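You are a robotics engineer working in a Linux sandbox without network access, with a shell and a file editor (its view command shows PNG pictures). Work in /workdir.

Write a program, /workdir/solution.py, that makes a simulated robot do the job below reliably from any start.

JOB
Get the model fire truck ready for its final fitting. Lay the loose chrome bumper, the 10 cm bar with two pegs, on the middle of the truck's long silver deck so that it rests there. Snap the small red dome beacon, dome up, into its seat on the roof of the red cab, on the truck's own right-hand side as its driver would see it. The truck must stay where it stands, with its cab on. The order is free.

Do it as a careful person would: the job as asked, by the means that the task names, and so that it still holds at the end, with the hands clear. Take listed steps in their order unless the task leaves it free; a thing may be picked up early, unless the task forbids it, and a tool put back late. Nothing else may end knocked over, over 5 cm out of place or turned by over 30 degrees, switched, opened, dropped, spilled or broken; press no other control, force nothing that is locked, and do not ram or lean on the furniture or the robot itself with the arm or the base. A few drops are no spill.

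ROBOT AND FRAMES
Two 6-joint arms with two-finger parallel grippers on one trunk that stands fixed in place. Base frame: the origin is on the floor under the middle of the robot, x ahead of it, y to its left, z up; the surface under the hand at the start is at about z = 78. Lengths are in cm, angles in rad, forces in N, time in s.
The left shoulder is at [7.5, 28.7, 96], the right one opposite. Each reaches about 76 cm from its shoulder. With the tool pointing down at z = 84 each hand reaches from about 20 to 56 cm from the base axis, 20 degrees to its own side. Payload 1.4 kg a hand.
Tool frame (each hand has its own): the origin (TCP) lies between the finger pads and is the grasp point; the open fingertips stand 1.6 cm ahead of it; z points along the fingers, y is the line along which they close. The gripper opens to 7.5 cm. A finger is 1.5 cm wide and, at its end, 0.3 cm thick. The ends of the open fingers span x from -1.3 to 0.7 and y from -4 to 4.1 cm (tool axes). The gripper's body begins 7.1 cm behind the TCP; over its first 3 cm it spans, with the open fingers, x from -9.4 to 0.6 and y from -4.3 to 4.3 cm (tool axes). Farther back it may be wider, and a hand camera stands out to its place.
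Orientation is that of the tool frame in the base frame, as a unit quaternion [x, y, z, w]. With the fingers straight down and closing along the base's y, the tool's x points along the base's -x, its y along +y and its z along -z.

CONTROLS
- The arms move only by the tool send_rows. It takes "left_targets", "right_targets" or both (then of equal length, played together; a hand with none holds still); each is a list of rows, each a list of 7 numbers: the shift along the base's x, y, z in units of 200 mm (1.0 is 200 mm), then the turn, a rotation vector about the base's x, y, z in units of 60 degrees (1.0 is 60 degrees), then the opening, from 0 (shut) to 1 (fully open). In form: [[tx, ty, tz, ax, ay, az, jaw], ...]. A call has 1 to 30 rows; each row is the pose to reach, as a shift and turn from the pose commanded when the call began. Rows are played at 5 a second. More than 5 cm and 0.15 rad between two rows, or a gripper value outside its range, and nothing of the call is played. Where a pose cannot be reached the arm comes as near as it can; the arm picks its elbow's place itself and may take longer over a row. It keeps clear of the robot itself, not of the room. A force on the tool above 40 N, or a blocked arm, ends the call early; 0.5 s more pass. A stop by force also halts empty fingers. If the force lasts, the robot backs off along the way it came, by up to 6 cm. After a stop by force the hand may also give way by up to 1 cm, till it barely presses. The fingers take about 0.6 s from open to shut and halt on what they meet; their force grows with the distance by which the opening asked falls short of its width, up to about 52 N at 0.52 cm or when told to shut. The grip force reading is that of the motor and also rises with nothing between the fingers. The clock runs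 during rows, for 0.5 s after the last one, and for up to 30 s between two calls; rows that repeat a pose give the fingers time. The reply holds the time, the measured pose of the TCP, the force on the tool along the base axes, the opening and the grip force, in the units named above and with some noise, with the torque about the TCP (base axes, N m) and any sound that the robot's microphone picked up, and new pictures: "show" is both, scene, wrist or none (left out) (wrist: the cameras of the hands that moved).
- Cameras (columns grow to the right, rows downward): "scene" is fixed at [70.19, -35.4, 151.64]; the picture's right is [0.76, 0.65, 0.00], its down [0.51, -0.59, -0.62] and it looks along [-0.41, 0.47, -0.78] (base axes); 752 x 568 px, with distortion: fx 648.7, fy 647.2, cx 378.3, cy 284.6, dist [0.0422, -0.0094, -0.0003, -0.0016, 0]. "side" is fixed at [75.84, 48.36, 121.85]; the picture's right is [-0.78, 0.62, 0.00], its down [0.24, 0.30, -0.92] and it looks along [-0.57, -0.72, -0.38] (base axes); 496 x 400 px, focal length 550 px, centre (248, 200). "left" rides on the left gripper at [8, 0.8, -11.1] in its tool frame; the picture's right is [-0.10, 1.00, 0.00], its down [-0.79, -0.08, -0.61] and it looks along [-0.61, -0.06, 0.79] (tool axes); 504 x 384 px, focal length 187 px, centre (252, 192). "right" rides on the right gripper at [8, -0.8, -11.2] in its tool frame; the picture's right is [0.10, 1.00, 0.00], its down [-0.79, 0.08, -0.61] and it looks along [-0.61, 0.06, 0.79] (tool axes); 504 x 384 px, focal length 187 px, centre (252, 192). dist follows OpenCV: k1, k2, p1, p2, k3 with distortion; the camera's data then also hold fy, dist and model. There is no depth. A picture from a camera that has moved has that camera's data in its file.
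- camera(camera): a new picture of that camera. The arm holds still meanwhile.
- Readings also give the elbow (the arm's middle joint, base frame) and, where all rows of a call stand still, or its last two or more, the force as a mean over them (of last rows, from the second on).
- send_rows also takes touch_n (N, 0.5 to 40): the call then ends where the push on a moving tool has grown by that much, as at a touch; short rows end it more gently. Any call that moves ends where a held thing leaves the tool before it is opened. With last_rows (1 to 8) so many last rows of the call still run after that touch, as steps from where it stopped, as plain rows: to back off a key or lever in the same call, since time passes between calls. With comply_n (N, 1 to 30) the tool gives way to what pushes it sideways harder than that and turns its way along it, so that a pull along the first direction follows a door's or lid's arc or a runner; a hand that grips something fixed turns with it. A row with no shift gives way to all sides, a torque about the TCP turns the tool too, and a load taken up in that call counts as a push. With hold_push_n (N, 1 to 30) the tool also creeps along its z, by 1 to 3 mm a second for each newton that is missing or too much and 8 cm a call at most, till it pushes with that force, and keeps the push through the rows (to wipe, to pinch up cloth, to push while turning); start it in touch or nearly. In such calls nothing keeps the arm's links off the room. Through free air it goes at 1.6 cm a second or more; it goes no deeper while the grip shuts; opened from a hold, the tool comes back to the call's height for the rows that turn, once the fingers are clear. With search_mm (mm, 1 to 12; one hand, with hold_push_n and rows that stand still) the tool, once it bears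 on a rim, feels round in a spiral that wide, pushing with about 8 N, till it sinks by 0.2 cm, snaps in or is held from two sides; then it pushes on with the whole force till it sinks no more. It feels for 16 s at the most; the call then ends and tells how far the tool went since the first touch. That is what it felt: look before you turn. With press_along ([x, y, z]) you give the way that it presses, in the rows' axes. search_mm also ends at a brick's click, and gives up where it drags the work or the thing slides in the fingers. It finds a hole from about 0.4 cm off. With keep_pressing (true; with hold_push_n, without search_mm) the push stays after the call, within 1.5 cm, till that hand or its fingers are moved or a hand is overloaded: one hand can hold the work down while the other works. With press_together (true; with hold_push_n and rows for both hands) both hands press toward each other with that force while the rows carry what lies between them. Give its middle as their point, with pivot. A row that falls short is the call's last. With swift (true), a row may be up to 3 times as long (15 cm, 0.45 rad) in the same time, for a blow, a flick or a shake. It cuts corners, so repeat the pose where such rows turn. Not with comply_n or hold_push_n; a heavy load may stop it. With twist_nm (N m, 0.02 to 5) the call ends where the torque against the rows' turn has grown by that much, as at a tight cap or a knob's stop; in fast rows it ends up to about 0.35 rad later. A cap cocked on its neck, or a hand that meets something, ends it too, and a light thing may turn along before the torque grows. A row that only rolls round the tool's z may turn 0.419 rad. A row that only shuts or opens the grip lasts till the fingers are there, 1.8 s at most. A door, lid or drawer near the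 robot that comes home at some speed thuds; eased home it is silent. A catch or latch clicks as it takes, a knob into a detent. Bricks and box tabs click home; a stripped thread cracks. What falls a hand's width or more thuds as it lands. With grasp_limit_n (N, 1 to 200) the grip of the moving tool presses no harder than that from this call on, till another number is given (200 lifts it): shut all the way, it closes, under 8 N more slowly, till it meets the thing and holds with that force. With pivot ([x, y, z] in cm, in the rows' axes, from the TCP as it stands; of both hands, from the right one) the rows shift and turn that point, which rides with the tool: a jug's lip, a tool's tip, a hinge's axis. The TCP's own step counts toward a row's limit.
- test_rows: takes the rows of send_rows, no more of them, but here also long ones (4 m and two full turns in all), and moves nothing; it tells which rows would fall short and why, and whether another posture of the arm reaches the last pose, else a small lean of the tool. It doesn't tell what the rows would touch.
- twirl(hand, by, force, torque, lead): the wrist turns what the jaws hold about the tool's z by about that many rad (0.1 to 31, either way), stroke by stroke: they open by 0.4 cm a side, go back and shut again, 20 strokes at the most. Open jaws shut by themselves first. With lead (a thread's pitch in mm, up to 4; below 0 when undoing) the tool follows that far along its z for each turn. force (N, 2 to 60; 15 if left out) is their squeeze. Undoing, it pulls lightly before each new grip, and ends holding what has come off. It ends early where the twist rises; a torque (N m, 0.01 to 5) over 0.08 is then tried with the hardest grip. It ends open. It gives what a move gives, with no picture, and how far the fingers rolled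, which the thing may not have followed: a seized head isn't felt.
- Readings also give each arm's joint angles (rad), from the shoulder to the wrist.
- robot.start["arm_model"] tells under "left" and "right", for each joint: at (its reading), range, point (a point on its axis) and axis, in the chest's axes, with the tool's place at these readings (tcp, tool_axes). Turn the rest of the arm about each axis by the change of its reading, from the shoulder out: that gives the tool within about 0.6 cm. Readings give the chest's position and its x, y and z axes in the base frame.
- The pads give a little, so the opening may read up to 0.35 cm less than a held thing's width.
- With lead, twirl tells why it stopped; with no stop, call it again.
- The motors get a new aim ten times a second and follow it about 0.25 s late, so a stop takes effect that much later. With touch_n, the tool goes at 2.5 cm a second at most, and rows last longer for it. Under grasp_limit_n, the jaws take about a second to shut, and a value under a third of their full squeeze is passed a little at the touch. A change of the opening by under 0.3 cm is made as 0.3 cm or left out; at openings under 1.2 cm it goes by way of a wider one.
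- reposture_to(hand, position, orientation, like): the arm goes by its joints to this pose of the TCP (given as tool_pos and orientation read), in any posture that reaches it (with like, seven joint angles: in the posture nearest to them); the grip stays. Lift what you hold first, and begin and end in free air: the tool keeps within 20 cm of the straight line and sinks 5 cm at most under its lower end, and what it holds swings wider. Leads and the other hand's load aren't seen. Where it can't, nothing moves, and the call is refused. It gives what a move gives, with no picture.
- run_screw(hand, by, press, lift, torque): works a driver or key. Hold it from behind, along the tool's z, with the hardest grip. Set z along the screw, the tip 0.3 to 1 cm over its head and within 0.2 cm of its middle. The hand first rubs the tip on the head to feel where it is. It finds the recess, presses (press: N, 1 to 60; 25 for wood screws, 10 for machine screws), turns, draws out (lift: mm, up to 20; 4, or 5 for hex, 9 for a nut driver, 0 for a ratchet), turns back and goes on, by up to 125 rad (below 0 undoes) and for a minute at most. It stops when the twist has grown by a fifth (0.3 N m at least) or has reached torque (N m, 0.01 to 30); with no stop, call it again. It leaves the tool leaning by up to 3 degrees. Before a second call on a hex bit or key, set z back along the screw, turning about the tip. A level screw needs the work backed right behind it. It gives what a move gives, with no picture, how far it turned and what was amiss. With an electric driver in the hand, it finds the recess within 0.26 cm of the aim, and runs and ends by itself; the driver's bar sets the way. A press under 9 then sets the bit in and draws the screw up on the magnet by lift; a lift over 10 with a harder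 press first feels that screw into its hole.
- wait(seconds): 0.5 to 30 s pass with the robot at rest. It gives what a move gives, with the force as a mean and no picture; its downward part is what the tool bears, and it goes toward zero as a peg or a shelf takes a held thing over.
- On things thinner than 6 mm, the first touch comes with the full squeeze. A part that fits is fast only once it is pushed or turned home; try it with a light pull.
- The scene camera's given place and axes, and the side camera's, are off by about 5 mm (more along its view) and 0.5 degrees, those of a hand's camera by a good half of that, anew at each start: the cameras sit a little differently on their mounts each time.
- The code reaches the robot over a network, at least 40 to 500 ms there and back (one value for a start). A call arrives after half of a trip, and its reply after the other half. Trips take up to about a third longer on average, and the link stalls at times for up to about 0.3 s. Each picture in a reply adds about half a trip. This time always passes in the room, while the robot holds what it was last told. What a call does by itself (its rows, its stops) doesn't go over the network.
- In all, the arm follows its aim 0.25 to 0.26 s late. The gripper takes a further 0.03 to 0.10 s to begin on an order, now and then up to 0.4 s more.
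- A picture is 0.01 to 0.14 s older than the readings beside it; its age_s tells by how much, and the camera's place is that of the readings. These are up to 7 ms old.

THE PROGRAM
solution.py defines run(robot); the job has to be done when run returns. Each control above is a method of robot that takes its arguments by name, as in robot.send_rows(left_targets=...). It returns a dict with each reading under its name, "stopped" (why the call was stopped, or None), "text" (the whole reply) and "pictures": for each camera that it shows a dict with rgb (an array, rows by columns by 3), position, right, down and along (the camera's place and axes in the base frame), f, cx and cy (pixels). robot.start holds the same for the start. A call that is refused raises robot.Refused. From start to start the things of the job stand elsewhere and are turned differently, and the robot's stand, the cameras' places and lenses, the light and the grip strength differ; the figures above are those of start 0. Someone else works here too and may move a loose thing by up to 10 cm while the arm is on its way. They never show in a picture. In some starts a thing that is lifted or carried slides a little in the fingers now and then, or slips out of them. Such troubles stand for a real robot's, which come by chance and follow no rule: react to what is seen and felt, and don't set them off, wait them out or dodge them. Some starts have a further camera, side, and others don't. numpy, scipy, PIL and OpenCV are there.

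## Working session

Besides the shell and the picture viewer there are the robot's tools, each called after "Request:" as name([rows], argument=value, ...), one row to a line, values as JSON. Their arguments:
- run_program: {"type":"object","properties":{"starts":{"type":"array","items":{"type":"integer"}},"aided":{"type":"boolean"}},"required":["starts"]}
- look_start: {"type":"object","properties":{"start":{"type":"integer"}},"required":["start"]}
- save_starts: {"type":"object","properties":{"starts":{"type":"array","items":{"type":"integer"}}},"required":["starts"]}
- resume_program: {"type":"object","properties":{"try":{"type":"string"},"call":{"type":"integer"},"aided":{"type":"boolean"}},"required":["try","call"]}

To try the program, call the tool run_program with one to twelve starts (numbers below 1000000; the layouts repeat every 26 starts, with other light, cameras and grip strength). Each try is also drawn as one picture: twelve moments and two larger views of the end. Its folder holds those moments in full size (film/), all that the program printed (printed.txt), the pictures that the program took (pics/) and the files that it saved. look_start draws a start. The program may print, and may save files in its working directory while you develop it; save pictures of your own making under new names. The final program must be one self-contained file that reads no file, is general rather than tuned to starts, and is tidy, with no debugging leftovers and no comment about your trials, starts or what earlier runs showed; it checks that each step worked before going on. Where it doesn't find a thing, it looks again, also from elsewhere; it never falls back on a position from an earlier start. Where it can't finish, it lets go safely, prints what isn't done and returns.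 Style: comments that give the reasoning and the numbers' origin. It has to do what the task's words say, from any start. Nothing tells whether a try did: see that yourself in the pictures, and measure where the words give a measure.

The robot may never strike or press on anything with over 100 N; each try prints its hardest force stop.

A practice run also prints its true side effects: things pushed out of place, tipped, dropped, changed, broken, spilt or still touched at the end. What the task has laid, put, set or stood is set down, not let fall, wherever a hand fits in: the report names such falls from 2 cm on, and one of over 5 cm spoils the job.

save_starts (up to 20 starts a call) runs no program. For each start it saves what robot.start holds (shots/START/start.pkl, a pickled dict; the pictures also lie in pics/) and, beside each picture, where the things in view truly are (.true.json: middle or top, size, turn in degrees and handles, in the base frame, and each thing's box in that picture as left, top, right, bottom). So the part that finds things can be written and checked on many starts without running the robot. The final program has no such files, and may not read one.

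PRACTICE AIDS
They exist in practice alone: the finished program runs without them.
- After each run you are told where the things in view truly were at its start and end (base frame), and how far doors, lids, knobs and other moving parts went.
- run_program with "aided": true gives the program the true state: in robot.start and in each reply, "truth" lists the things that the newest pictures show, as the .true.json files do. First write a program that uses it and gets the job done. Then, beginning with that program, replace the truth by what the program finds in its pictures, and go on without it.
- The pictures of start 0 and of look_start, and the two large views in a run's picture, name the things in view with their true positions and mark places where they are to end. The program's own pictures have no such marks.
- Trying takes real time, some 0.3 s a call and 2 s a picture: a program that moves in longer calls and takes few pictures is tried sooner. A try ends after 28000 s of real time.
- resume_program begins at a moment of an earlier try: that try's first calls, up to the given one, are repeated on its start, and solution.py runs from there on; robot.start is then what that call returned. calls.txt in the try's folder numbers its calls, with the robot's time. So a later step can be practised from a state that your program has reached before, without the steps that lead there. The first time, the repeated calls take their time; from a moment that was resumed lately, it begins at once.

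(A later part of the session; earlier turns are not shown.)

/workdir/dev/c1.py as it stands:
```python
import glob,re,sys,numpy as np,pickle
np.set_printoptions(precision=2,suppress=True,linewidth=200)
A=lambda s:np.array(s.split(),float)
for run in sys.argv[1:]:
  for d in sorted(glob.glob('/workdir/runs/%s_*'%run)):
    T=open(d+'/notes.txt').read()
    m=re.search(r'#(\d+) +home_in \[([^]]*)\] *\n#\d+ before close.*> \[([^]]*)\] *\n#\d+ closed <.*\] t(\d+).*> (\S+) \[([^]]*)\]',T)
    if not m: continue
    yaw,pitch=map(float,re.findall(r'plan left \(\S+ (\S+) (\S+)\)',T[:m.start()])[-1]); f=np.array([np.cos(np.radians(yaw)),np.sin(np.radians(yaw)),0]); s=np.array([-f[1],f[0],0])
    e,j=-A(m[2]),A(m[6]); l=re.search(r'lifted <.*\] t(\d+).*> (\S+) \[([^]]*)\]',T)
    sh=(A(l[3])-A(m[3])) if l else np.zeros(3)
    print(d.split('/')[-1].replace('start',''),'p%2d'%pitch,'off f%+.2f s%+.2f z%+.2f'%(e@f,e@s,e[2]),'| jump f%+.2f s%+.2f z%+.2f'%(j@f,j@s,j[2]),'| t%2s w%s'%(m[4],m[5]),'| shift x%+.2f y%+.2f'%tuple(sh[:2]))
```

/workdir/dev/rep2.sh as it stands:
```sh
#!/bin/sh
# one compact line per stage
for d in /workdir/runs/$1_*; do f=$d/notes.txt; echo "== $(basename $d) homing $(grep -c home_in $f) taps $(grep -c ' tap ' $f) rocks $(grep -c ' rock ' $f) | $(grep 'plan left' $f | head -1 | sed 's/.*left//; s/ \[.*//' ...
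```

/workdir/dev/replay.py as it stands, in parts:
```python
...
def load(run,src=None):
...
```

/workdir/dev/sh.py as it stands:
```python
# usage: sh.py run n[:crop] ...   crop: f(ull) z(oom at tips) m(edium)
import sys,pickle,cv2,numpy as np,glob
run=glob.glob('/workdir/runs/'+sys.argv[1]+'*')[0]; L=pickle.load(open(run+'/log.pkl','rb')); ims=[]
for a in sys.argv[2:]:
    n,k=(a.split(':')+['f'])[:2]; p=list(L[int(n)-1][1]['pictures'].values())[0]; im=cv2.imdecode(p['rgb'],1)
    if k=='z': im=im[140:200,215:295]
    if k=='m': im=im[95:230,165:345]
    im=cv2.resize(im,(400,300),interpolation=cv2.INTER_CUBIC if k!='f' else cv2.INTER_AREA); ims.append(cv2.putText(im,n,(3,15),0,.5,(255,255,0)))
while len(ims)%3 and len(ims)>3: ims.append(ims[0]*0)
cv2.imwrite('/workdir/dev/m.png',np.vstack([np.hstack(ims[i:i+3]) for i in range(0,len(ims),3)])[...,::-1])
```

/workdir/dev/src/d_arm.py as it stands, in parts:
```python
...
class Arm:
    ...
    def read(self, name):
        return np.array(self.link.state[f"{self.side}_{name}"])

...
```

```bash
cd /workdir/dev; ./rep2.sh 077; grep -v home_in /workdir/runs/077_start139/notes.txt | cut -c1-260 | head -50
```

```text
== 077_start131 homing 36 taps 12 rocks 0 |  (27.12 -55 30) t2 w0.58  |  right (31.01 (-90 (-0.15 0 0) 2.80 0) 0 -8 4)  w 1.41 t6 y6  | bu[  0.8 -18.4  85. ] t0 y-2
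#178 TROUBLE lay_bumper the bumper has been moved be[ 2.6 0.5 87.7] t0 y-69> bu[ 11.4 -19. 79.2] t0 y9 
== 077_start132 homing 16 taps 3 rocks 0 |  (17.50 -50 21) t1 w0.59  |  right (16.00 (-90 (-0.15 0 0) 2.80 0) 0 16 0)  w 1.38 t14 y149  | bu[  0.7 -18.5  85. ] t0 y-177
== 077_start137 homing 16 taps 5 rocks 0 |  (26.77 -50 30) t2 w0.61  |  right (68.26 (180 (2.00 0 0) 3.90 8) -10 40 0)  w 2.58 t2 y-99  | bu[  1.2 -17.8  85. ] t0 y-177
== 077_start138 homing 32 taps 2 rocks 1 |  (23.50 -50 27) t1 w0.59  |  left (102.15 (-90 (-0.10 2.40 0) 2.80 10) 10 40 4)  w 1.34 t3 y-15  | bu[  1.1 -18.6  85. ] t0 y3
#107 TROUBLE lay_bumper the bumper has been moved be[ 2.6 0.4 87.7] t0 y-70> bu[ 8.9 -10.7 79.2] t0 y-30 
== 077_start139 homing 43 taps 6 rocks 0 |  (12.12 -55 15) t114 w0.0 t69 w0.82  |  right (12.00 (-90 (-0.15 0 0) 2.80 0) 0 12 0)  w 1.42 t3 y138  | bu[  0.2 -18.6  85. ] t0 y-179
#51 TROUBLE seat_beacon the beacon is not in the fingers be[12.5 -2.6 78.5] t114 y-66> bu[ 12.1 -26.6 79.4] t3 y139 
#159 TROUBLE seat_beacon the left arm was stopped: stopped in row 1 (left hand): the held thing left the tool; the commanded pose is now the measured one be[12.4 -2.1 78.6] t22 y124> bu[ 12.
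#175 TROUBLE seat_beacon the beacon is not where it was be[ 8.6 1.6 78.5] t103 y100> bu[ 12.1 -26.6 79.4] t3 y139 
#189 TROUBLE seat_beacon the beacon is not where it was be[ 8.6 1.6 78.5] t103 y100> bu[ 12.1 -26.6 79.4] t3 y139 
#203 TROUBLE seat_beacon the beacon is not where it was be[ 8.6 1.6 78.5] t103 y100> bu[ 12.1 -26.6 79.4] t3 y139 
== 077_start140 homing 24 taps 8 rocks 0 |  (47.99 -50 30) t3 w0.59  |  right (24.00 (-90 (-0.15 0 0) 2.80 0) 0 24 0)  w 1.38 t1 y146  | bu[  0.6 -18.8  85. ] t0 y-179
== 077_start141 homing 33 taps 2 rocks 0 |  (8.50 -50 12) t1 w0.62  |  right (32.00 (0 (2.00 0 0) 3.90 8) 0 0 0)  w 1.4 t0 y-29 w 2.58 t2 y-1 w 2.58 t0 y0  | bu[  0.5 -18.4  85. ] t0 y0
#114 TROUBLE lay_bumper the bumper doesn't lie in the deck's middle be[ 2.6 0.4 87.7] t0 y-70> bu[ 0.6 -18.1 85. ] t0 y0 
#142 TROUBLE lay_bumper the bumper doesn't lie in the deck's middle be[ 2.6 0.5 87.7] t0 y-70> bu[ 0.6 -18.5 85. ] t0 y0 
== 077_start142 homing 20 taps 8 rocks 0 |  (28.91 -50 30) t2 w0.57  |  right (16.00 (0 (2.00 0 0) 3.90 8) 0 8 0)  w 2.58 t0 y10  | bu[  0.  -18.9  85. ] t0 y0
#3 truck [40.56 14.68  0.  ] 0.26 
#4 seek beacon ((0.32 [12.2 -2.8 78.8]) (0.07 [40.2 -7.4 78.8])) 
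#6 lookout <r dp[0.35 0.26 0.08] dR[ 1.6 -1.4 -1.4] be[12.  -2.8 78.6] t0 y-90> True 
#9 touch <r dp[0.35 0.26 0.08] dR[ 1.6 -1.4 -1.4] be[12.  -2.6 78.6] t0 y-90> 0.90 0.12 
#11 lookout <l dp[0.39 0.6  0.21] dR[1.6 1.2 2.9] be[12.  -2.6 78.6] t0 y-90> True 
#11 plan left (12.12 -55 15) [12.2 -2.8 78.8] 
#13 hover ((0.34 [12.2 -2.7 78.8])) <l dp[0.39 0.6  0.21] dR[1.6 1.2 2.9] be[12.  -2.6 78.6] t0 y-90> 
#19 touch <l dp[0.39 0.6  0.21] dR[1.6 1.2 2.9] be[12.  -2.6 78.6] t0 y-90> 0.90 0.41 
#28 touch <l dp[ 0.39  0.6  -0.2 ] dR[1.6 1.2 2.9] be[12.  -2.6 78.6] t0 y-90> 0.90 0.08 
#31 touch <l dp[ 0.39  0.6  -0.28] dR[1.6 1.2 2.9] be[12.  -2.6 78.6] t0 y-90> 0.90 -0.04 
#49 before close <l dp[ 0.39  0.6  -0.23] dR[1.6 1.2 2.9] be[12.  -2.6 78.6] t0 y-90> [0.4  0.   1.51] [0.2  0.42 0.26 0.13 0.34 0.17 0.13 0.18] 
#51 closed <l dp[ 0.39  0.6  -0.23] dR[1.6 1.2 2.9] be[12.5 -2.6 78.5] t114 y-66> 0.0 [ 0.74 -0.33  1.25] 
#51 TROUBLE seat_beacon the beacon is not in the fingers <l dp[ 0.39  0.6  -0.23] dR[1.6 1.2 2.9] be[12.5 -2.6 78.5] t114 y-66> bu[ 12.1 -26.6  79.4] t3 y139 
#58 seek beacon ((0.15 [13.2 -3.4 78.8]) (0.07 [40.2 -7.2 78.8])) 
#60 lookout <r dp[0.38 0.53 0.15] dR[ 1.6 -1.3 -1.4] be[12.7 -3.2 78.5] t104 y-81> True 
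#63 touch <r dp[0.38 0.53 0.15] dR[ 1.6 -1.3 -1.4] be[12.7 -3.2 78.5] t104 y-81> 0.90 0.18 
#65 lookout <l dp[0.4  0.7  0.15] dR[1.6 1.5 2.9] be[12.7 -3.2 78.5] t104 y-81> True 
#65 plan left (15.12 -55 18) [13.2 -3.4 78.8] 
#67 hover ((0.28 [13.1 -2.9 78.8])) <l dp[0.4  0.7  0.15] dR[1.6 1.5 2.9] be[12.7 -3.2 78.5] t104 y-81> 
#73 touch <l dp[0.4  0.7  0.15] dR[1.6 1.5 2.9] be[12.7 -3.2 78.5] t104 y-81> 0.90 0.41 
#80 touch <l dp[ 0.4   0.7  -0.26] dR[1.6 1.5 2.9] be[12.7 -3.2 78.5] t104 y-81> 0.90 0.02 
#83 touch <l dp[ 0.4   0.7  -0.28] dR[1.6 1.5 2.9] be[12.7 -3.2 78.5] t104 y-81> 0.90 0.02 
#109 before close <l dp[ 0.4   0.7  -0.28] dR[1.6 1.5 2.9] be[13.1 -2.9 78.4] t100 y-74> [ 0.3  -0.    1.48] [-0.08  0.14 -0.02 -0.   -0.22 -0.    0.06 -0.25 -0.21 -0.   -0.07 -0.03] 
#111 closed <l dp[ 0.4   0.7  -0.28] dR[1.6 1.5 2.9] be[13.3 -2.8 78.6] t69 y-42> 0.82 [-0.03 -0.05  0.  ] 
#113 lifted <l dp[ 0.4   0.7  -0.28] dR[1.6 1.5 2.9] be[12.9 -2.6 81.2] t69 y-42> 0.82 [0.05 0.11 1.56] 
#115 over seat True <l dp[ 0.42  0.66 -0.18] dR[1.6 1.5 2.9] be[ 2.7  0.1 90.7] t68 y-17> 0.84 [247.24 175.28] [247.78 175.76] 
#122 tap 0 [0.06 0.01 0.02] 0.04 [0. 0.] <l dp[ 0.46  0.58 -0.11] dR[1.6 1.5 2.9] be[ 2.5  0.3 87.9] t70 y-17> 0.84 
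#125   pull 1.30 0.60 0.45 
#128 tap 1 [ 0.02 -0.04  0.01] 0.01 [0. 0.] <l dp[ 0.41  0.6  -0.12] dR[1.6 1.5 2.9] be[ 2.5  0.2 87.9] t70 y-18> 0.84 
#132   pull 1.60 0.76 0.64 
#135 tap 2 [-0.02 -0.03  0.02] 0.01 [0. 0.] <l dp[ 0.41  0.52 -0.14] dR[1.6 1.5 2.9] be[ 2.4  0.2 87.9] t71 y-18> 0.84 
#139   pull 1.60 0.73 0.68 
#142 tap 3 [-0.12  0.08  0.04] 0.01 [0. 0.] <l dp[ 0.37  0.54 -0.12] dR[1.6 1.5 2.9] be[ 2.4  0.3 87.9] t71 y-18> 0.84 
#146   pull 1.60 0.78 0.66 
#149 tap 4 [0.06 0.04 0.01] 0.02 [0. 0.] <l dp[ 0.43  0.57 -0.11] dR[1.6 1.5 2.9] be[ 2.5  0.3 87.9] t71 y-18> 0.84 
#153   pull 1.60 0.76 0.65 
#156 tap 5 [-0.17  0.19  0.01] -0.03 [0. 0.] <l dp[ 0.44  0.62 -0.14] dR[1.6 1.5 2.9] be[ 2.3  0.5 87.9] t71 y-18> 0.82 
#159 TROUBLE seat_beacon the left arm was stopped: stopped in row 1 (left hand): the held thing left the tool; the commanded pose is now the measured one <l dp[ 0.44  0.62 -0.14] dR[1.6 1.5 2.9] be[12.4 -2.1 78.6] t22 y124> bu[ 12.1 -26.6  79.4] t3 y139 
#166 seek beacon ((0.22 [ 9.   1.2 78.8]) (0.07 [40.3 -7.1 78.8])) 
#168 lookout <r dp[0.36 0.54 0.13] dR[ 1.7 -1.4 -1.3] be[ 8.6  1.6 78.5] t103 y100> True 
#171 touch <r dp[0.36 0.54 0.13] dR[ 1.7 -1.4 -1.3] be[ 8.6  1.6 78.5] t103 y100> 0.90 0.15 
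#173 lookout <l dp[0.44 0.66 0.12] dR[1.6 1.8 2.9] be[ 8.6  1.6 78.5] t103 y100> True 
#173 plan left (3.62 -25 3) [ 9.   1.2 78.8] 
#175 hover () <l dp[0.44 0.66 0.12] dR[1.6 1.8 2.9] be[ 8.6  1.6 78.5] t103 y100> 
#175 TROUBLE seat_beacon the beacon is not where it was <l dp[0.44 0.66 0.12] dR[1.6 1.8 2.9] be[ 8.6  1.6 78.5] t103 y100> bu[ 12.1 -26.6  79.4] t3 y139 
#180 seek beacon ((0.20 [ 9.   1.2 78.8]) (0.07 [40.3 -7.1 78.8])) 
#182 lookout <r dp[0.33 0.57 0.13] dR[ 1.6 -1.5 -1.3] be[ 8.6  1.6 78.5] t103 y100> True 
#185 touch <r dp[0.33 0.57 0.13] dR[ 1.6 -1.5 -1.3] be[ 8.6  1.6 78.5] t103 y100> 0.90 0.16 
#187 lookout <l dp[0.45 0.65 0.03] dR[1.5 1.8 2.8] be[ 8.6  1.6 78.5] t103 y100> True 
#187 plan left (3.62 -25 3) [ 9.   1.2 78.8] 
```

```bash
cd /workdir/dev; sed -n '/released/,$p' /workdir/runs/077_start141/notes.txt | cut -c1-170 | grep -v "track bumper"; python3 c1.py 077
```

```text
#82 released <l dp[-0.48 -0.53 -0.02] dR[ 0.6  2.  -3.3] be[ 2.6  0.5 87.7] t0 y-70> True 
#87 sight bumper 0.06 [-4.83 -9.6  83.8 ] None bu[ 11.7 -33.9  79.2] t0 y-30
#87 sight bumper 0.56 [ 10.72 -33.44  78.  ] ([ 10.66 -33.34  78.  ] 5.76) bu[ 11.7 -33.9  79.2] t0 y-30
#89 lookout <r dp[-0.88 -0.39  0.18] dR[ 0.2 -3.8 -0. ] be[ 2.6  0.5 87.7] t0 y-70> True 
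#89 sight bumper 0.51 [ 10.57 -33.52  78.  ] ([ 10.64 -33.49  78.  ] 5.77) bu[ 11.7 -33.9  79.2] t0 y-30
#89 plan right (0.00 (90 (-0.15 0 0) 2.80 0) 0 0 0) 
#91 sight bumper 0.94 [ 10.91 -32.96  77.5 ] ([ 10.78 -33.22  77.93] 5.75) bu[ 11.7 -33.9  79.2] t0 y-30
#93   home_in [ 0.13  0.18 -0.15] 
#95   home_in [0.   0.1  0.03] 
#96 touch <r dp[-1.01 -0.63  0.18] dR[ 0.2 -3.8  1.2] be[ 2.6  0.5 87.7] t0 y-70> 0.90 0.09 
#98   home_in [ 0.11 -0.11 -0.  ] 
#99 closed bumper 1.4 [ 0.11 -0.    1.72] bu[ 11.8 -33.7  79.2] t0 y-29
#101 lifted bumper 1.4 bu[ 11.7 -33.7  80.4] t0 y-29
#103 carried 1.4 <r dp[-1.01 -0.63  0.09] dR[ 0.2 -3.8  1.2] be[ 2.6  0.5 87.7] t0 y-70> 
#103 over deck True <r dp[-0.87 -0.63  0.07] dR[ 0.2 -3.8  1.2] be[ 2.6  0.5 87.7] t0 y-70> 
#104   home_in [ 0.06  0.24 -0.05] 
#105 touch <r dp[-0.87 -0.63  0.07] dR[ 0.2 -3.8  1.2] be[ 2.6  0.4 87.7] t0 y-70> 0.90 0.04 
#107 down bumper 1.4 bu[  0.7 -18.1  85.7] t1 y0
#113 sight bumper 0.20 [ -0.4 -18.2  83.8] None bu[  0.6 -18.1  85. ] t0 y0
#113 sight bumper 0.23 [-10.81  12.    78.  ] None bu[  0.6 -18.1  85. ] t0 y0
#114 sight bumper 0.40 [ -0.39 -17.6   83.8 ] ([ -0.3  -17.79  83.79] 3.09) bu[  0.6 -18.1  85. ] t0 y0
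#114 final ([ -0.28 -17.83  83.8 ] 3.09) bu[  0.6 -18.1  85. ] t0 y0
#114 TROUBLE lay_bumper the bumper doesn't lie in the deck's middle <l dp[-0.48 -0.53 -0.02] dR[ 0.6  2.  -3.3] be[ 2.6  0.4 87.7] t0 y-70> bu[  0.6 -18.1  85. ] t0 y0 
#115 sight bumper 0.20 [ -0.2  -18.21  83.8 ] None bu[  0.6 -18.1  85. ] t0 y0
#115 sight bumper 0.23 [-10.81  12.    78.  ] None bu[  0.6 -18.1  85. ] t0 y0
#116 sight bumper 0.39 [ -0.4 -17.6  83.8] ([ -0.3  -17.8   83.79] 3.09) bu[  0.6 -18.1  85. ] t0 y0
#118 lookout <r dp[-0.88 -0.23  0.12] dR[ 0.2 -3.9 -0. ] be[ 2.6  0.4 87.7] t0 y-70> True 
#118 sight bumper 0.51 [ -0.68 -21.63  83.8 ] ([ -0.77 -21.72  83.8 ] -0.00) bu[  0.3 -21.7  85. ] t0 y0
#118 plan right (32.00 (0 (2.00 0 0) 3.90 8) 0 0 0) 
#120 sight bumper 0.52 [ -0.37 -21.72  83.3 ] ([ -0.61 -21.79  83.78] -0.01) bu[  0.3 -21.7  85. ] t0 y0
#122   home_in [ 0.01 -0.08 -0.24] 
#123 touch <r dp[-1.03 -0.15  0.12] dR[ 0.2 -3.9  0.5] be[ 2.6  0.5 87.7] t0 y-70> 0.90 0.24 
#125   home_in [-0.15  0.08 -0.  ] 
#126 closed bumper 2.58 [2.21 0.   1.72] bu[  0.3 -22.1  85. ] t2 y-1
#129 lifted bumper 2.58 bu[  2.6 -22.2  86.1] t1 y-1
#131 carried 2.58 <r dp[-1.03 -0.15 -0.12] dR[ 0.2 -3.9  0.5] be[ 2.6  0.5 87.7] t0 y-70> 
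#131 over deck True <r dp[-0.88 -0.58 -0.13] dR[ 0.2 -3.9  0.5] be[ 2.6  0.5 87.7] t0 y-70> 
#132   home_in [-0.21  0.4   0.03] 
#133   home_in [-0.05 -0.04 -0.16] 
#134 touch <r dp[-0.88 -0.58 -0.13] dR[ 0.2 -3.9  0.5] be[ 2.6  0.5 87.7] t0 y-70> 0.90 0.07 
#136 down bumper 2.58 bu[  0.6 -18.5  85.5] t3 y0
#141 sight bumper 0.20 [ -0.2 -18.6  83.8] None bu[  0.6 -18.5  85. ] t0 y0
#141 sight bumper 0.23 [-10.81  11.6   78.  ] None bu[  0.6 -18.5  85. ] t0 y0
#142 sight bumper 0.42 [ -0.4 -18.6  83.8] ([ -0.3  -18.67  83.8 ] 3.15) bu[  0.6 -18.5  85. ] t0 y0
#142 final ([ -0.29 -18.68  83.8 ] 3.15) bu[  0.6 -18.5  85. ] t0 y0
#142 TROUBLE lay_bumper the bumper doesn't lie in the deck's middle <l dp[-0.48 -0.53 -0.02] dR[ 0.6  2.  -3.3] be[ 2.6  0.5 87.7] t0 y-70> bu[  0.6 -18.5  85. ] t0 y0 
#143 sight bumper 0.20 [ -0.2 -18.6  83.8] None bu[  0.6 -18.5  85. ] t0 y0
#143 sight bumper 0.23 [-10.81  11.6   78.  ] None bu[  0.6 -18.5  85. ] t0 y0
#144 sight bumper 0.43 [ -0.4 -18.6  83.8] ([ -0.31 -18.68  83.8 ] 3.16) bu[  0.6 -18.5  85. ] t0 y0
#146 lookout <r dp[-0.85 -0.56  0.16] dR[ 0.2 -3.7  0. ] be[ 2.6  0.5 87.7] t0 y-70> True 
#146 sight bumper 0.58 [ -0.5 -18.5  83.8] ([ -0.48 -18.55  83.79] -0.00) bu[  0.6 -18.5  85. ] t0 y0
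#146 plan right (32.00 (0 (2.00 0 0) 3.90 8) 0 0 0) 
#148 sight bumper 0.51 [ -0.29 -18.55  83.3 ] ([ -0.44 -18.57  83.87] -0.00) bu[  0.6 -18.5  85. ] t0 y0
#150   home_in [-0.05 -0.02 -0.17] 
#151 touch <r dp[-0.92 -0.54  0.16] dR[ 0.2 -3.7 -0. ] be[ 2.6  0.5 87.7] t0 y-70> 0.90 0.31 
#153   home_in [ 0.12 -0.05 -0.  ] 
#154 closed bumper 2.58 [ 1.94 -0.    1.74] bu[  0.6 -18.5  85. ] t0 y0
#157 lifted bumper 2.58 bu[  3.1 -18.6  86.1] t3 y-1
#159 carried 2.58 <r dp[-0.92 -0.54 -0.15] dR[ 0.2 -3.7 -0. ] be[ 2.6  0.5 87.7] t0 y-70> 
#159 over deck True <r dp[-0.82 -0.62 -0.13] dR[ 0.2 -3.7 -0. ] be[ 2.6  0.5 87.7] t0 y-70> 
#160   home_in [0.01 0.04 0.08] 
#161 touch <r dp[-0.82 -0.62 -0.13] dR[ 0.2 -3.7 -0. ] be[ 2.6  0.5 87.7] t0 y-70> 0.90 0.07 
#163 down bumper 2.58 bu[  0.5 -18.4  85.5] t1 y0
#168 sight bumper 0.23 [ -0.4 -18.6  83.8] None bu[  0.5 -18.4  85. ] t0 y0
#168 sight bumper 0.22 [ 35.2 -13.2  78. ] None bu[  0.5 -18.4  85. ] t0 y0
#169 sight bumper 0.40 [ -0.4 -18.6  83.8] ([ -0.38 -18.67  83.8 ] -0.01) bu[  0.5 -18.4  85. ] t0 y0
#169 final ([ -0.38 -18.67  83.8 ] -0.01) bu[  0.5 -18.4  85. ] t0 y0
#169 cpu 24.32 
```

```bash
cd /workdir/dev; python3 - <<'EOF'
import pickle,numpy as np
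L=pickle.load(open('/workdir/runs/077_start139/log.pkl','rb'))
for n in (46,48,49,50,51):
    c,s=L[n-1]; print(n,c,s['time_s'],s['left_tool_pos'],s['left_joint angles'],s['left_wrist_force'],s['left_gripper_width'],s['left_grasp_force'],[ (t['centre'],t['tilt']) for t in s['truth'] if 'beacon' in t['name']])
print(L[49][1]['text'])
EOF
sed -n '/#13 hover/,/#51 closed/p' /workdir/runs/077_start139/notes.txt | cut -c1-100; python3 sh.py 077_start139 47:z 49:z 51:z 49
```

```text
46 send_rows 79.0 [52.16, 11.63, 80.68] [0.372, 0.925, 0.0, 1.161, 0.813, 1.398, -0.609] [-1.8, 0.8, 0.2] 1.61 0.1 [([52.0, 12.0, 78.6], 0)]
48 send_rows 81.8 [52.13, 11.56, 80.6] [0.372, 0.93, 0.0, 1.152, 0.82, 1.396, -0.607] [-1.8, 0.5, 0.2] 1.61 0.1 [([52.0, 12.0, 78.6], 0)]
49 camera 81.8 [52.13, 11.56, 80.6] [0.372, 0.93, 0.0, 1.152, 0.82, 1.396, -0.607] [-1.8, 0.5, 0.2] 1.61 0.1 [([52.0, 12.0, 78.6], 0)]
50 send_rows 83.0 [52.87, 11.23, 81.85] [0.374, 0.906, 0.0, 1.152, 0.803, 1.398, -0.607] [1.3, -0.2, 1.6] 0.0 40.9 [([52.4, 12.0, 78.5], 98)]
51 camera 83.0 [52.87, 11.23, 81.85] [0.374, 0.906, 0.0, 1.152, 0.803, 1.398, -0.607] [1.3, -0.2, 1.6] 0.0 40.9 [([52.5, 12.0, 78.5], 114)]
time_s: 83.0
left_tool_pos: [52.87, 11.23, 81.85]
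left_orientation: [0.475, 0.865, -0.069, 0.149]
left_wrist_force: [1.3, -0.2, 1.6]
left_mean force: [1.35, -0.09, 1.74]
left_moment: [-0.04, -0.04, -0.02]
left_gripper_width: 0.0
left_grasp_force: 40.9
left_joint angles: [0.374, 0.906, 0.0, 1.152, 0.803, 1.398, -0.607]
left_elbow: [27.19, 21.69, 112.31]
right_tool_pos: [40.74, -12.54, 85.54]
right_orientation: [-0.24, 0.97, -0.011, -0.021]
right_wrist_force: [-0.2, 0.4, 3.8]
right_mean force: [-0.39, -0.17, 3.42]
right_moment: [0.01, -0.03, 0.01]
right_gripper_width: 1.49
right_grasp_force: 0.6
right_joint angles: [0.473, 0.744, 0.0, 1.311, 1.133, 1.585, -0.012]
right_elbow: [23.7, -20.9, 115.4]
left joints allow a turn about the tool's z of: [1.396, -2.793]
chest position: [0.01, 0.03, 96.0]
chest axes: [[1.0, 0.0, 0.0001], [0.0, 1.0, 0.0], [-0.0001, 0.0, 1.0]]
#13 hover ((0.34 [12.2 -2.7 78.8])) <l dp[0.39 0.6  0.21] dR[1.6 1.2 2.9] be[12.  -2.6 78.6] t0 y-90
#16   home_in [ 0.45 -0.35  0.48] 
#18   home_in [-0.18 -0.02 -0.26] 
#19 touch <l dp[0.39 0.6  0.21] dR[1.6 1.2 2.9] be[12.  -2.6 78.6] t0 y-90> 0.90 0.41 
#21   home_in [-0.16  0.29  0.42] 
#23   home_in [-0.08  0.05 -0.23] 
#25   home_in [-0.2   0.1  -0.33] 
#27   home_in [-0.12  0.03  0.01] 
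#28 touch <l dp[ 0.39  0.6  -0.2 ] dR[1.6 1.2 2.9] be[12.  -2.6 78.6] t0 y-90> 0.90 0.08 
#30   home_in [0.07 0.06 0.17] 
#31 touch <l dp[ 0.39  0.6  -0.28] dR[1.6 1.2 2.9] be[12.  -2.6 78.6] t0 y-90> 0.90 -0.04 
#33   home_in [-0.02  0.14 -0.13] 
#35   home_in [ 0.03  0.01 -0.24] 
#37   home_in [-0.08  0.    0.19] 
#39   home_in [ 0.11  0.02 -0.07] 
#41   home_in [-0.04  0.05 -0.17] 
#43   home_in [ 0.09 -0.    0.13] 
#45   home_in [-0.14  0.11 -0.08] 
#47   home_in [-0.02  0.   -0.1 ] 
#49   home_in [-0.02  0.06 -0.02] 
#49 before close <l dp[ 0.39  0.6  -0.23] dR[1.6 1.2 2.9] be[12.  -2.6 78.6] t0 y-90> [0.4  0.   1.5
#51 closed <l dp[ 0.39  0.6  -0.23] dR[1.6 1.2 2.9] be[12.5 -2.6 78.5] t114 y-66> 0.0 [ 0.74 -0.33  
```

View /workdir/dev/m.png

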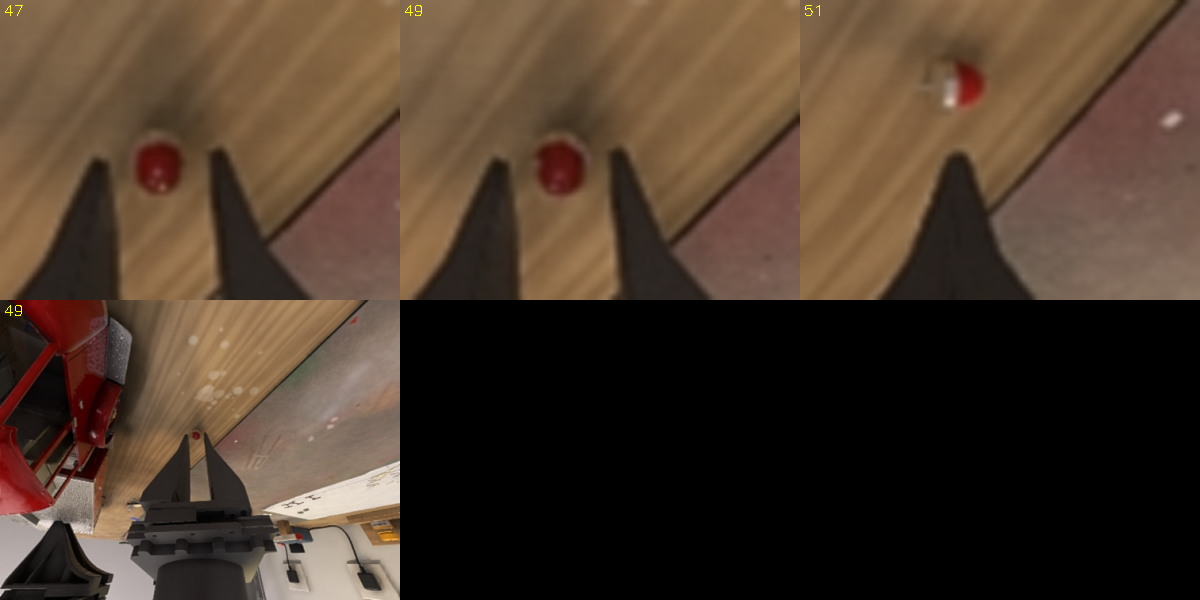

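```bash
cd /workdir/dev; sed -i 's/before close\.\*> \\\[(\[^\]\]\*)\\\] \*\\n/before close.*> \\[([^]]*)\\][^\\n]*\\n/' c1.py; grep -n "before close" c1.py; python3 c1.py 060 061 064 065 067 069 077; cat y9.py | head -60
```

```text
7:    m=re.search(r'#(\d+) +home_in \[([^]]*)\] *\n#\d+ before close.*> \[([^]]*)\][^\n]*\n#\d+ closed <.*\] t(\d+).*> (\S+) \[([^]]*)\]',T)
060_12 p27 off f-0.08 s-0.01 z+0.01 | jump f-0.01 s-0.02 z+0.03 | t 0 w0.6 | shift x+0.06 y-0.04
060_17 p33 off f-0.00 s+0.03 z+0.06 | jump f-0.02 s+0.03 z+0.00 | t 1 w0.58 | shift x-0.03 y+0.01
060_3 p18 off f+0.00 s-0.03 z+0.05 | jump f+0.00 s+0.00 z-0.01 | t 2 w0.59 | shift x+0.03 y+0.02
060_7 p24 off f+0.08 s-0.03 z+0.06 | jump f+0.05 s-0.00 z+0.04 | t 1 w0.6 | shift x+0.02 y-0.01
061_104 p21 off f+0.07 s+0.02 z+0.06 | jump f-0.01 s+0.02 z+0.00 | t 3 w0.59 | shift x-0.04 y+0.02
061_105 p27 off f-0.02 s+0.03 z+0.03 | jump f+0.22 s+0.08 z+0.34 | t10 w0.59 | shift x+0.11 y+0.01
061_106 p15 off f+0.00 s+0.00 z+0.06 | jump f+0.07 s+0.06 z-0.24 | t13 w0.76 | shift x-0.21 y-0.03
061_108 p27 off f-0.13 s-0.01 z-0.01 | jump f+0.14 s+0.21 z+0.30 | t 2 w0.6 | shift x+0.29 y+0.09
061_109 p12 off f-0.02 s-0.01 z-0.05 | jump f+0.02 s-0.01 z+0.02 | t 3 w0.61 | shift x+0.04 y-0.01
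061_110 p27 off f+0.01 s-0.04 z-0.00 | jump f+0.01 s+0.04 z+0.04 | t11 w0.63 | shift x-0.22 y+0.02
061_112 p24 off f+0.07 s-0.03 z-0.07 | jump f+0.02 s-0.02 z+0.01 | t 7 w0.65 | shift x+0.03 y+0.02
061_113 p 9 off f+0.06 s-0.02 z+0.04 | jump f+0.06 s+0.08 z+0.05 | t 2 w0.62 | shift x-0.04 y+0.00
061_114 p30 off f-0.02 s-0.01 z-0.07 | jump f+0.07 s+0.11 z+0.17 | t 3 w0.59 | shift x+0.18 y-0.03
061_115 p 9 off f+0.12 s+0.04 z+0.06 | jump f-0.10 s-0.07 z+0.07 | t 0 w0.6 | shift x+0.08 y-0.04
064_106 p15 off f-0.10 s+0.01 z+0.06 | jump f+0.01 s+0.01 z+0.00 | t 0 w0.59 | shift x+0.04 y+0.03
064_108 p27 off f+0.01 s-0.02 z+0.02 | jump f-0.00 s+0.01 z+0.01 | t 2 w0.6 | shift x+0.00 y-0.01
064_110 p27 off f+0.02 s+0.02 z-0.02 | jump f+0.09 s+0.05 z+0.17 | t20 w0.58 | shift x-0.10 y+0.00
064_114 p30 off f-0.03 s-0.03 z-0.03 | jump f-0.01 s+0.03 z-0.01 | t 1 w0.59 | shift x+0.09 y-0.03
064_116 p30 off f-0.01 s-0.02 z-0.05 | jump f-0.01 s+0.03 z+0.00 | t 2 w0.6 | shift x+0.01 y+0.01
064_117 p18 off f+0.03 s-0.02 z-0.06 | jump f-0.01 s+0.01 z+0.00 | t 5 w0.6 | shift x+0.07 y-0.01
064_118 p27 off f-0.04 s-0.00 z-0.04 | jump f+0.01 s-0.01 z+0.00 | t 2 w0.6 | shift x-0.02 y-0.01
064_119 p27 off f-0.05 s-0.04 z+0.02 | jump f-0.00 s+0.01 z+0.00 | t 2 w0.62 | shift x+0.04 y-0.03
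064_120 p30 off f+0.08 s+0.01 z+0.01 | jump f-0.10 s-0.02 z-0.02 | t 0 w0.53 | shift x+0.00 y+0.00
064_121 p33 off f-0.06 s-0.02 z-0.02 | jump f-0.01 s-0.00 z+0.01 | t10 w0.62 | shift x-0.12 y-0.05
067_122 p18 off f+0.14 s-0.01 z-0.02 | jump f-0.07 s-0.05 z+0.01 | t 4 w0.61 | shift x+0.01 y-0.05
067_123 p24 off f+0.07 s+0.01 z+0.02 | jump f+0.05 s+0.03 z+0.06 | t 8 w0.61 | shift x+0.04 y-0.01
067_124 p24 off f+0.08 s-0.03 z-0.01 | jump f+0.03 s+0.04 z+0.13 | t 1 w0.6 | shift x+0.02 y+0.01
067_125 p21 off f+0.05 s-0.01 z-0.02 | jump f+0.15 s+0.09 z+0.29 | t 1 w0.61 | shift x+0.15 y-0.01
067_126 p30 off f+0.06 s+0.00 z+0.06 | jump f-0.01 s+0.02 z+0.00 | t 2 w0.59 | shift x+0.03 y-0.01
067_127 p24 off f-0.01 s+0.03 z-0.04 | jump f-0.01 s+0.02 z+0.01 | t 1 w0.62 | shift x+0.10 y+0.03
067_128 p12 off f+0.01 s+0.01 z-0.00 | jump f-0.02 s+0.01 z+0.00 | t 2 w0.61 | shift x+0.05 y-0.01
067_129 p21 off f-0.01 s-0.00 z+0.02 | jump f+0.01 s+0.01 z+0.01 | t 0 w0.59 | shift x+0.11 y-0.07
069_130 p21 off f-0.07 s+0.01 z+0.05 | jump f+0.03 s-0.05 z+0.02 | t 0 w0.61 | shift x+0.09 y+0.01
069_131 p27 off f-0.08 s-0.01 z+0.05 | jump f-0.05 s+0.05 z-0.01 | t 1 w0.61 | shift x+0.09 y-0.03
069_132 p18 off f-0.02 s-0.03 z-0.04 | jump f+0.09 s+0.10 z+0.31 | t16 w0.54 | shift x+0.00 y+0.00
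069_133 p15 off f+0.08 s+0.03 z-0.00 | jump f-0.01 s+0.02 z-0.01 | t 5 w0.59 | shift x-0.02 y-0.02
069_134 p24 off f+0.05 s+0.03 z-0.01 | jump f-0.01 s+0.01 z+0.00 | t 2 w0.62 | shift x+0.04 y+0.02
069_135 p12 off f-0.01 s-0.02 z-0.05 | jump f-0.02 s+0.03 z+0.05 | t 0 w0.61 | shift x-0.02 y-0.06
069_136 p24 off f-0.03 s+0.01 z-0.02 | jump f-0.00 s+0.03 z+0.02 | t 0 w0.61 | shift x+0.01 y-0.04
069_137 p24 off f-0.08 s-0.01 z+0.00 | jump f+0.00 s+0.00 z+0.02 | t 1 w0.58 | shift x+0.08 y-0.04
077_131 p30 off f-0.06 s+0.00 z-0.00 | jump f+0.08 s+0.04 z+0.10 | t 2 w0.58 | shift x+0.25 y+0.01
077_132 p21 off f-0.01 s-0.02 z+0.04 | jump f+0.01 s+0.01 z+0.00 | t 1 w0.59 | shift x+0.07 y+0.00
077_137 p30 off f+0.01 s+0.02 z+0.01 | jump f+0.01 s-0.01 z+0.00 | t 2 w0.61 | shift x+0.08 y+0.03
077_138 p27 off f+0.02 s-0.01 z+0.01 | jump f+0.00 s+0.00 z+0.10 | t 1 w0.59 | shift x+0.03 y-0.02
077_139 p15 off f+0.06 s-0.02 z+0.02 | jump f+0.69 s+0.42 z+1.25 | t114 w0.0 | shift x-0.35 y+0.11
077_140 p30 off f+0.01 s+0.03 z-0.01 | jump f-0.00 s+0.01 z+0.00 | t 3 w0.59 | shift x+0.01 y+0.01
077_141 p12 off f+0.06 s+0.03 z-0.01 | jump f+0.01 s+0.00 z+0.03 | t 1 w0.62 | shift x+0.05 y+0.02
077_142 p30 off f-0.07 s+0.01 z-0.01 | jump f+0.01 s+0.02 z+0.06 | t 2 w0.57 | shift x+0.11 y+0.01
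SAVE=False
def run(robot):
    job=Job(robot); job.survey(); hand=job.left; L=job.link; rng=np.random.default_rng(0); out=[]
    job.lookout(hand,SEAT)
    for pitch in (12,24,39):
        R=attitude(-50,pitch); q0=hand.solve(over(np.array([13,-2.8,TABLE+3.5]),R,0.4,0,2.8),R,0.06)
        if q0 is None or q0[2]<0.8: continue
        hand.travel(q0,2.6)
        for rep in range(9):
            for bias in (0,0.6,1.2):
                aim=hand.moved(q0,rng.normal(size=3)*0.1)
                J=hand.forward(aim,True)[2]; way=np.array([3.5,16,10.5,0,0,9])*1e-3
                way[3:5]=np.linalg.lstsq(J[:2,3:5],-J[:2]@way,rcond=None)[0]
                lead=np.sign(way)*DEAD_BAND; back=hand.between([hand.aim,aim-way-lead])
                aims=back+back[-1:]+[aim+lead-way*k/3 for k in range(3,-1,-1)]+[aim+lead,aim+bias*lead]
                hand.send(aims+aims[-1:],[2.6]*len(aims)+[1.6])
                rec=[]
                def st(): rec.append((hand.joints(),hand.reading()[0],hand.read('wrist_force'),hand.read('moment')))
                st()
                for o in (0,1.6,0):
                    hand.set_opening(o,1); st()
                out.append(dict(pitch=pitch,bias=bias,aim=aim,lead=lead,rec=rec,J=J))
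    pickle.dump(out,open('jump.pkl','wb'))
```

```bash
cd /workdir/dev; ls /workdir/runs/07[0-5]*/*.pkl; cat y10.py; cat j6.py j7.py | head -60
```

```text
/workdir/runs/070_start105/jump.pkl
/workdir/runs/070_start110/jump.pkl
/workdir/runs/070_start125/jump.pkl
/workdir/runs/070_start132/jump.pkl
/workdir/runs/071_start105/jump.pkl
/workdir/runs/071_start125/jump.pkl
/workdir/runs/071_start132/jump.pkl
/workdir/runs/072_start132/log.pkl
/workdir/runs/072_start132/start.pkl
/workdir/runs/073_start130/log.pkl
/workdir/runs/073_start130/start.pkl
/workdir/runs/074_start130/log.pkl
/workdir/runs/074_start130/start.pkl
/workdir/runs/075_start132/log.pkl
/workdir/runs/075_start132/start.pkl
SAVE=False
def run(robot):
    job=Job(robot); job.survey(); hand=job.left; L=job.link; rng=np.random.default_rng(0); out=[]
    job.lookout(hand,SEAT)
    for elb in (1.0,1.15):
        for pitch in range(0,50):
            R=attitude(-50,pitch); q0=hand.solve(over(np.array([13,-2.8,TABLE+3.5]),R,0.4,0,2.8),R,0.06)
            if q0 is not None and q0[2]>elb: break
        hand.travel(q0,2.6); tr=[]
        for rep in range(22):
            for bias in (-1,0,0.3):
                aim=hand.moved(q0,rng.normal(size=3)*0.1)
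                J=hand.forward(aim,True)[2]; way=np.array([3.5,16,10.5,0,0,9])*1e-3
                way[3:5]=np.linalg.lstsq(J[:2,3:5],-J[:2]@way,rcond=None)[0]
                lead=np.sign(way)*DEAD_BAND
                hand.slide_in(aim,openings=(2.6,1.6)); tr.append(hand.joints()-aim)
                if rep<2: continue
                rec=[]
                def st(): rec.append((hand.joints(),hand.reading()[0],hand.read('wrist_force'),hand.read('moment')))
                st()
                hand.send([aim if bias<0 else hand.joints()-np.mean(tr[-8:],axis=0)+bias*lead],0); st()
                out.append(dict(pitch=pitch,bias=bias,aim=aim,lead=lead,rec=rec,J=J))
    pickle.dump(out,open('jump.pkl','wb'))
import pickle,glob,numpy as np,sys,cv2
np.set_printoptions(precision=2,suppress=True,linewidth=220)
G=[]
for d in sorted(glob.glob('/workdir/runs/%s_*'%sys.argv[1])):
    O=pickle.load(open(d+'/jump.pkl','rb'))
    for p in sorted({o['pitch'] for o in O}):
        S=[o for o in O if o['pitch']==p]; X=[];Y=[];Z=[];T=[];K=[]
        for o in S:
            for k in range(3):
                a,b=o['rec'][k],o['rec'][k+1]
                X.append(a[0]-o['aim']-o['bias']*o['lead']); Y.append(b[0]-a[0]); Z.append(b[1][2]-a[1][2]);K.append(k)
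                T.append(o['J'][:3].T@b[2]/100+o['J'][3:].T@b[3]/20)
        G.append((d[-3:]+' p%d e%.2f'%(p,o['aim'][2]),np.array(X)*1e3,np.array(Y)*1e3,np.array(Z),np.array(T),np.array(K)))
W=220; im=np.full((4*W,W*len(G),3),255,np.uint8)
def sc(r,i,x,y,c,name,sx,sy):
    o=np.array([i*W+W//2,r*W+W//2]); cv2.rectangle(im,(i*W,r*W),(i*W+W,r*W+W),(0,0,0)); cv2.line(im,(i*W,o[1]),(i*W+W,o[1]),(200,200,200))
    cv2.putText(im,name,(i*W+3,r*W+12),0,.4,(0,0,0))
    for a,b,k in zip(x-np.mean(x),y,c): cv2.circle(im,(int(o[0]+a*sx),int(o[1]-b*sy)),2,(0,0,255) if k else (255,0,0),-1)
for i,(n,X,Y,Z,T,K) in enumerate(G):
    nz=lambda:np.random.normal(size=len(X))*.2
    for r,j in enumerate((1,2,3)): sc(r,i,X[:,j]+nz(),Y[:,j]+nz(),K==0,n+' j%d'%(j+1),6,7)
    sc(3,i,T[:,2],Y[:,2]+nz(),K==0,'tau3 after',35,7)
    print(n,'tau std',T.std(0),'corr(x,tau)',[round(np.corrcoef(X[:,j]+Y[:,j],T[:,j])[0,1],2) for j in range(6)])
cv2.imwrite('m.png',im)
import pickle,glob,numpy as np,sys,cv2
np.set_printoptions(precision=2,suppress=True,linewidth=220)
X=[];Z=[];Q=[];DQ=[];T=[]
for run,b in (('070',0),('071',-1)):
  for d in sorted(glob.glob('/workdir/runs/%s_*'%run)):
    O=pickle.load(open(d+'/jump.pkl','rb'))
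    for p in sorted({o['pitch'] for o in O}):
        A=[o for o in O if o['pitch']==p and (run=='071' or o['bias']==0)]
        if not 0.95<A[0]['aim'][2]<1.25: continue
        m=np.mean([o['rec'][0][0]-o['aim'] for o in A],0)
        print(d[-12:],p,'landing z std %.2f'%np.std([o['J'][2]@(o['rec'][0][0]-o['aim']) for o in A]),np.std([o['rec'][0][0]-o['aim'] for o in A],0)*1e3)
        for o in A:
            if o['bias']!=b: continue
            e=o['rec'][0][0]-o['aim']-m; Q.append(e*1e3); X.append(o['J'][2]@e); Z.append(o['rec'][1][1][2]-o['rec'][0][1][2]); DQ.append((o['rec'][1][0]-o['rec'][0][0])*1e3)
X,Z,Q,DQ=map(np.array,(X,Z,Q,DQ))
for k in np.argsort(Z):
    if abs(Z[k])>.07: print('jump %.2f landing %.2f'%(Z[k],X[k]),Q[k].round(),DQ[k].round())
print(np.corrcoef(X,Z)[0,1],len(X))
```

```bash
cd /workdir/dev; python3 j7.py; python3 - <<'EOF'
import pickle,glob,numpy as np,re
np.set_printoptions(precision=1,suppress=True,linewidth=200)
for r in ('061_105','061_106','061_108','061_114','064_110','067_124','067_125','069_132','077_131','077_139'):
    d='/workdir/runs/'+r.replace('_','_start'); L=pickle.load(open(d+'/log.pkl','rb')); n=int(re.search(r'#(\d+) before close',open(d+'/notes.txt').read())[1])
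    a,b=L[n-1][1],L[n][1]; print(r,((np.array(b['left_joint angles'])-a['left_joint angles'])*1e3)[[0,1,3,4,5,6]],'dt %.1f'%(b['time_s']-a['time_s']),a['left_wrist_force'],b['left_wrist_force'],b['left_grasp_force'])
EOF
```

```text
070_start132 24 landing z std 0.19 [1.44 3.1  4.57 4.02 1.46 1.58]
071_start105 30 landing z std 0.16 [1.22 3.15 4.04 3.57 1.48 1.71]
071_start105 34 landing z std 0.10 [1.11 1.99 3.26 3.15 1.88 1.62]
071_start125 27 landing z std 0.15 [1.28 3.58 6.17 5.3  1.96 1.78]
071_start125 32 landing z std 0.15 [1.33 3.66 5.25 4.24 1.88 1.79]
071_start132 21 landing z std 0.19 [1.33 3.53 6.51 5.4  1.92 1.87]
071_start132 25 landing z std 0.12 [1.16 3.73 5.59 4.06 2.4  1.99]
jump -0.18 landing 0.07 [ 1.  2. -4. -0. -2.  0.] [ 0.  0.  5. -1. -2.  0.]
jump -0.15 landing 0.14 [-0. -0. -4. -0.  1. -3.] [ 0.  0.  5. -4.  1.  0.]
jump -0.13 landing 0.06 [ 0.  2. -5. -0. -1.  1.] [ 0.  0.  5. -3.  0.  0.]
jump -0.13 landing -0.03 [-1.  4. -7.  5. -2.  1.] [ 2.  0.  3. -3.  4.  0.]
jump -0.09 landing 0.06 [ 1. -2.  3. -6.  1.  0.] [ 0.  0.  4. -4.  0.  0.]
jump -0.08 landing -0.03 [ 1. -2.  5. -7.  1.  0.] [ 0.  0.  2. -2.  0.  0.]
jump -0.08 landing -0.02 [ 0.  3. -7.  7. -2. -1.] [  0.   2.   4. -10.   0.   0.]
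jump -0.08 landing -0.00 [ 2.  1. -3.  3.  0.  2.] [ 1.  0.  3. -3.  4.  0.]
jump -0.07 landing 0.34 [-1. -5. -2. -0. -2. -2.] [0. 0. 1. 3. 0. 0.]
jump 0.07 landing -0.05 [ 0. -0.  1.  2. -0. -2.] [-2.  0. -2.  2.  0.  0.]
jump 0.08 landing 0.03 [ 0.  3. -7.  5. -0. -0.] [ 0.  0. -2.  0.  0. -1.]
jump 0.08 landing 0.07 [  0.   7. -16.  10.   2.   3.] [ 0.  0. -1.  0.  0.  0.]
jump 0.09 landing -0.04 [ 1.  1. -1.  3.  1. -2.] [-2.  0. -4.  3.  0.  0.]
jump 0.15 landing -0.36 [ 1.  5.  3. -4.  0. -1.] [ 0. -2. -5.  9.  0.  0.]
jump 0.15 landing -0.21 [ 1.  1.  5. -2.  0.  1.] [ 0.  0. -7.  3.  0.  0.]
jump 0.16 landing -0.14 [-1.  3. -1. -0. -0. -2.] [ 0. -2. -5.  7.  0.  0.]
jump 0.24 landing -0.10 [-2. -1.  5. -2. -1. -1.] [  0.   0. -10.   5.   0.   0.]
jump 0.34 landing -0.13 [ 1.  3. -0.  1.  2.  0.] [  0.   0. -10.   3.   0.   0.]
-0.2300140182533049 129
061_105 [ 0. -5. -1. -7.  0.  0.] dt 2.0 [0.3, 0.4, -0.8] [2.9, -2.0, 0.1] 54.0
061_106 [  0.   0.  11. -15.   0.   0.] dt 1.8 [-5.7, 2.3, -0.5] [3.5, -2.1, -0.1] 57.4
061_108 [  0.   0. -11.   2.  -2.   0.] dt 1.3 [-5.3, 0.4, -0.4] [1.4, -1.5, 0.3] 54.0
061_114 [-2.  0. -9.  7.  0.  0.] dt 1.3 [-4.4, 2.4, -0.5] [-5.2, 1.5, 0.2] 55.8
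064_110 [ 0. -3.  0. -2. -1.  0.] dt 1.6 [0.1, 0.0, 0.7] [0.4, 0.8, -0.4] 52.9
067_124 [ 0.  0. -5.  5.  0.  0.] dt 1.1 [-2.4, 0.6, 0.2] [-6.4, 0.8, 0.6] 55.0
067_125 [  0.   0. -11.   5.   0.   0.] dt 1.4 [-4.2, 0.9, -1.3] [1.2, -0.9, 0.4] 59.0
069_132 [ 0. -2. -7.  5. -1.  0.] dt 1.4 [0.5, 0.2, 0.2] [-1.1, -0.1, -0.1] 57.1
077_131 [ 1.  0. -2.  0.  0.  0.] dt 1.2 [-11.8, 4.0, 1.0] [-2.9, 1.4, 0.1] 53.9
077_139 [  2. -24.   0. -17.   2.   0.] dt 1.2 [-1.8, 0.5, 0.2] [1.3, -0.2, 1.6] 40.9
```

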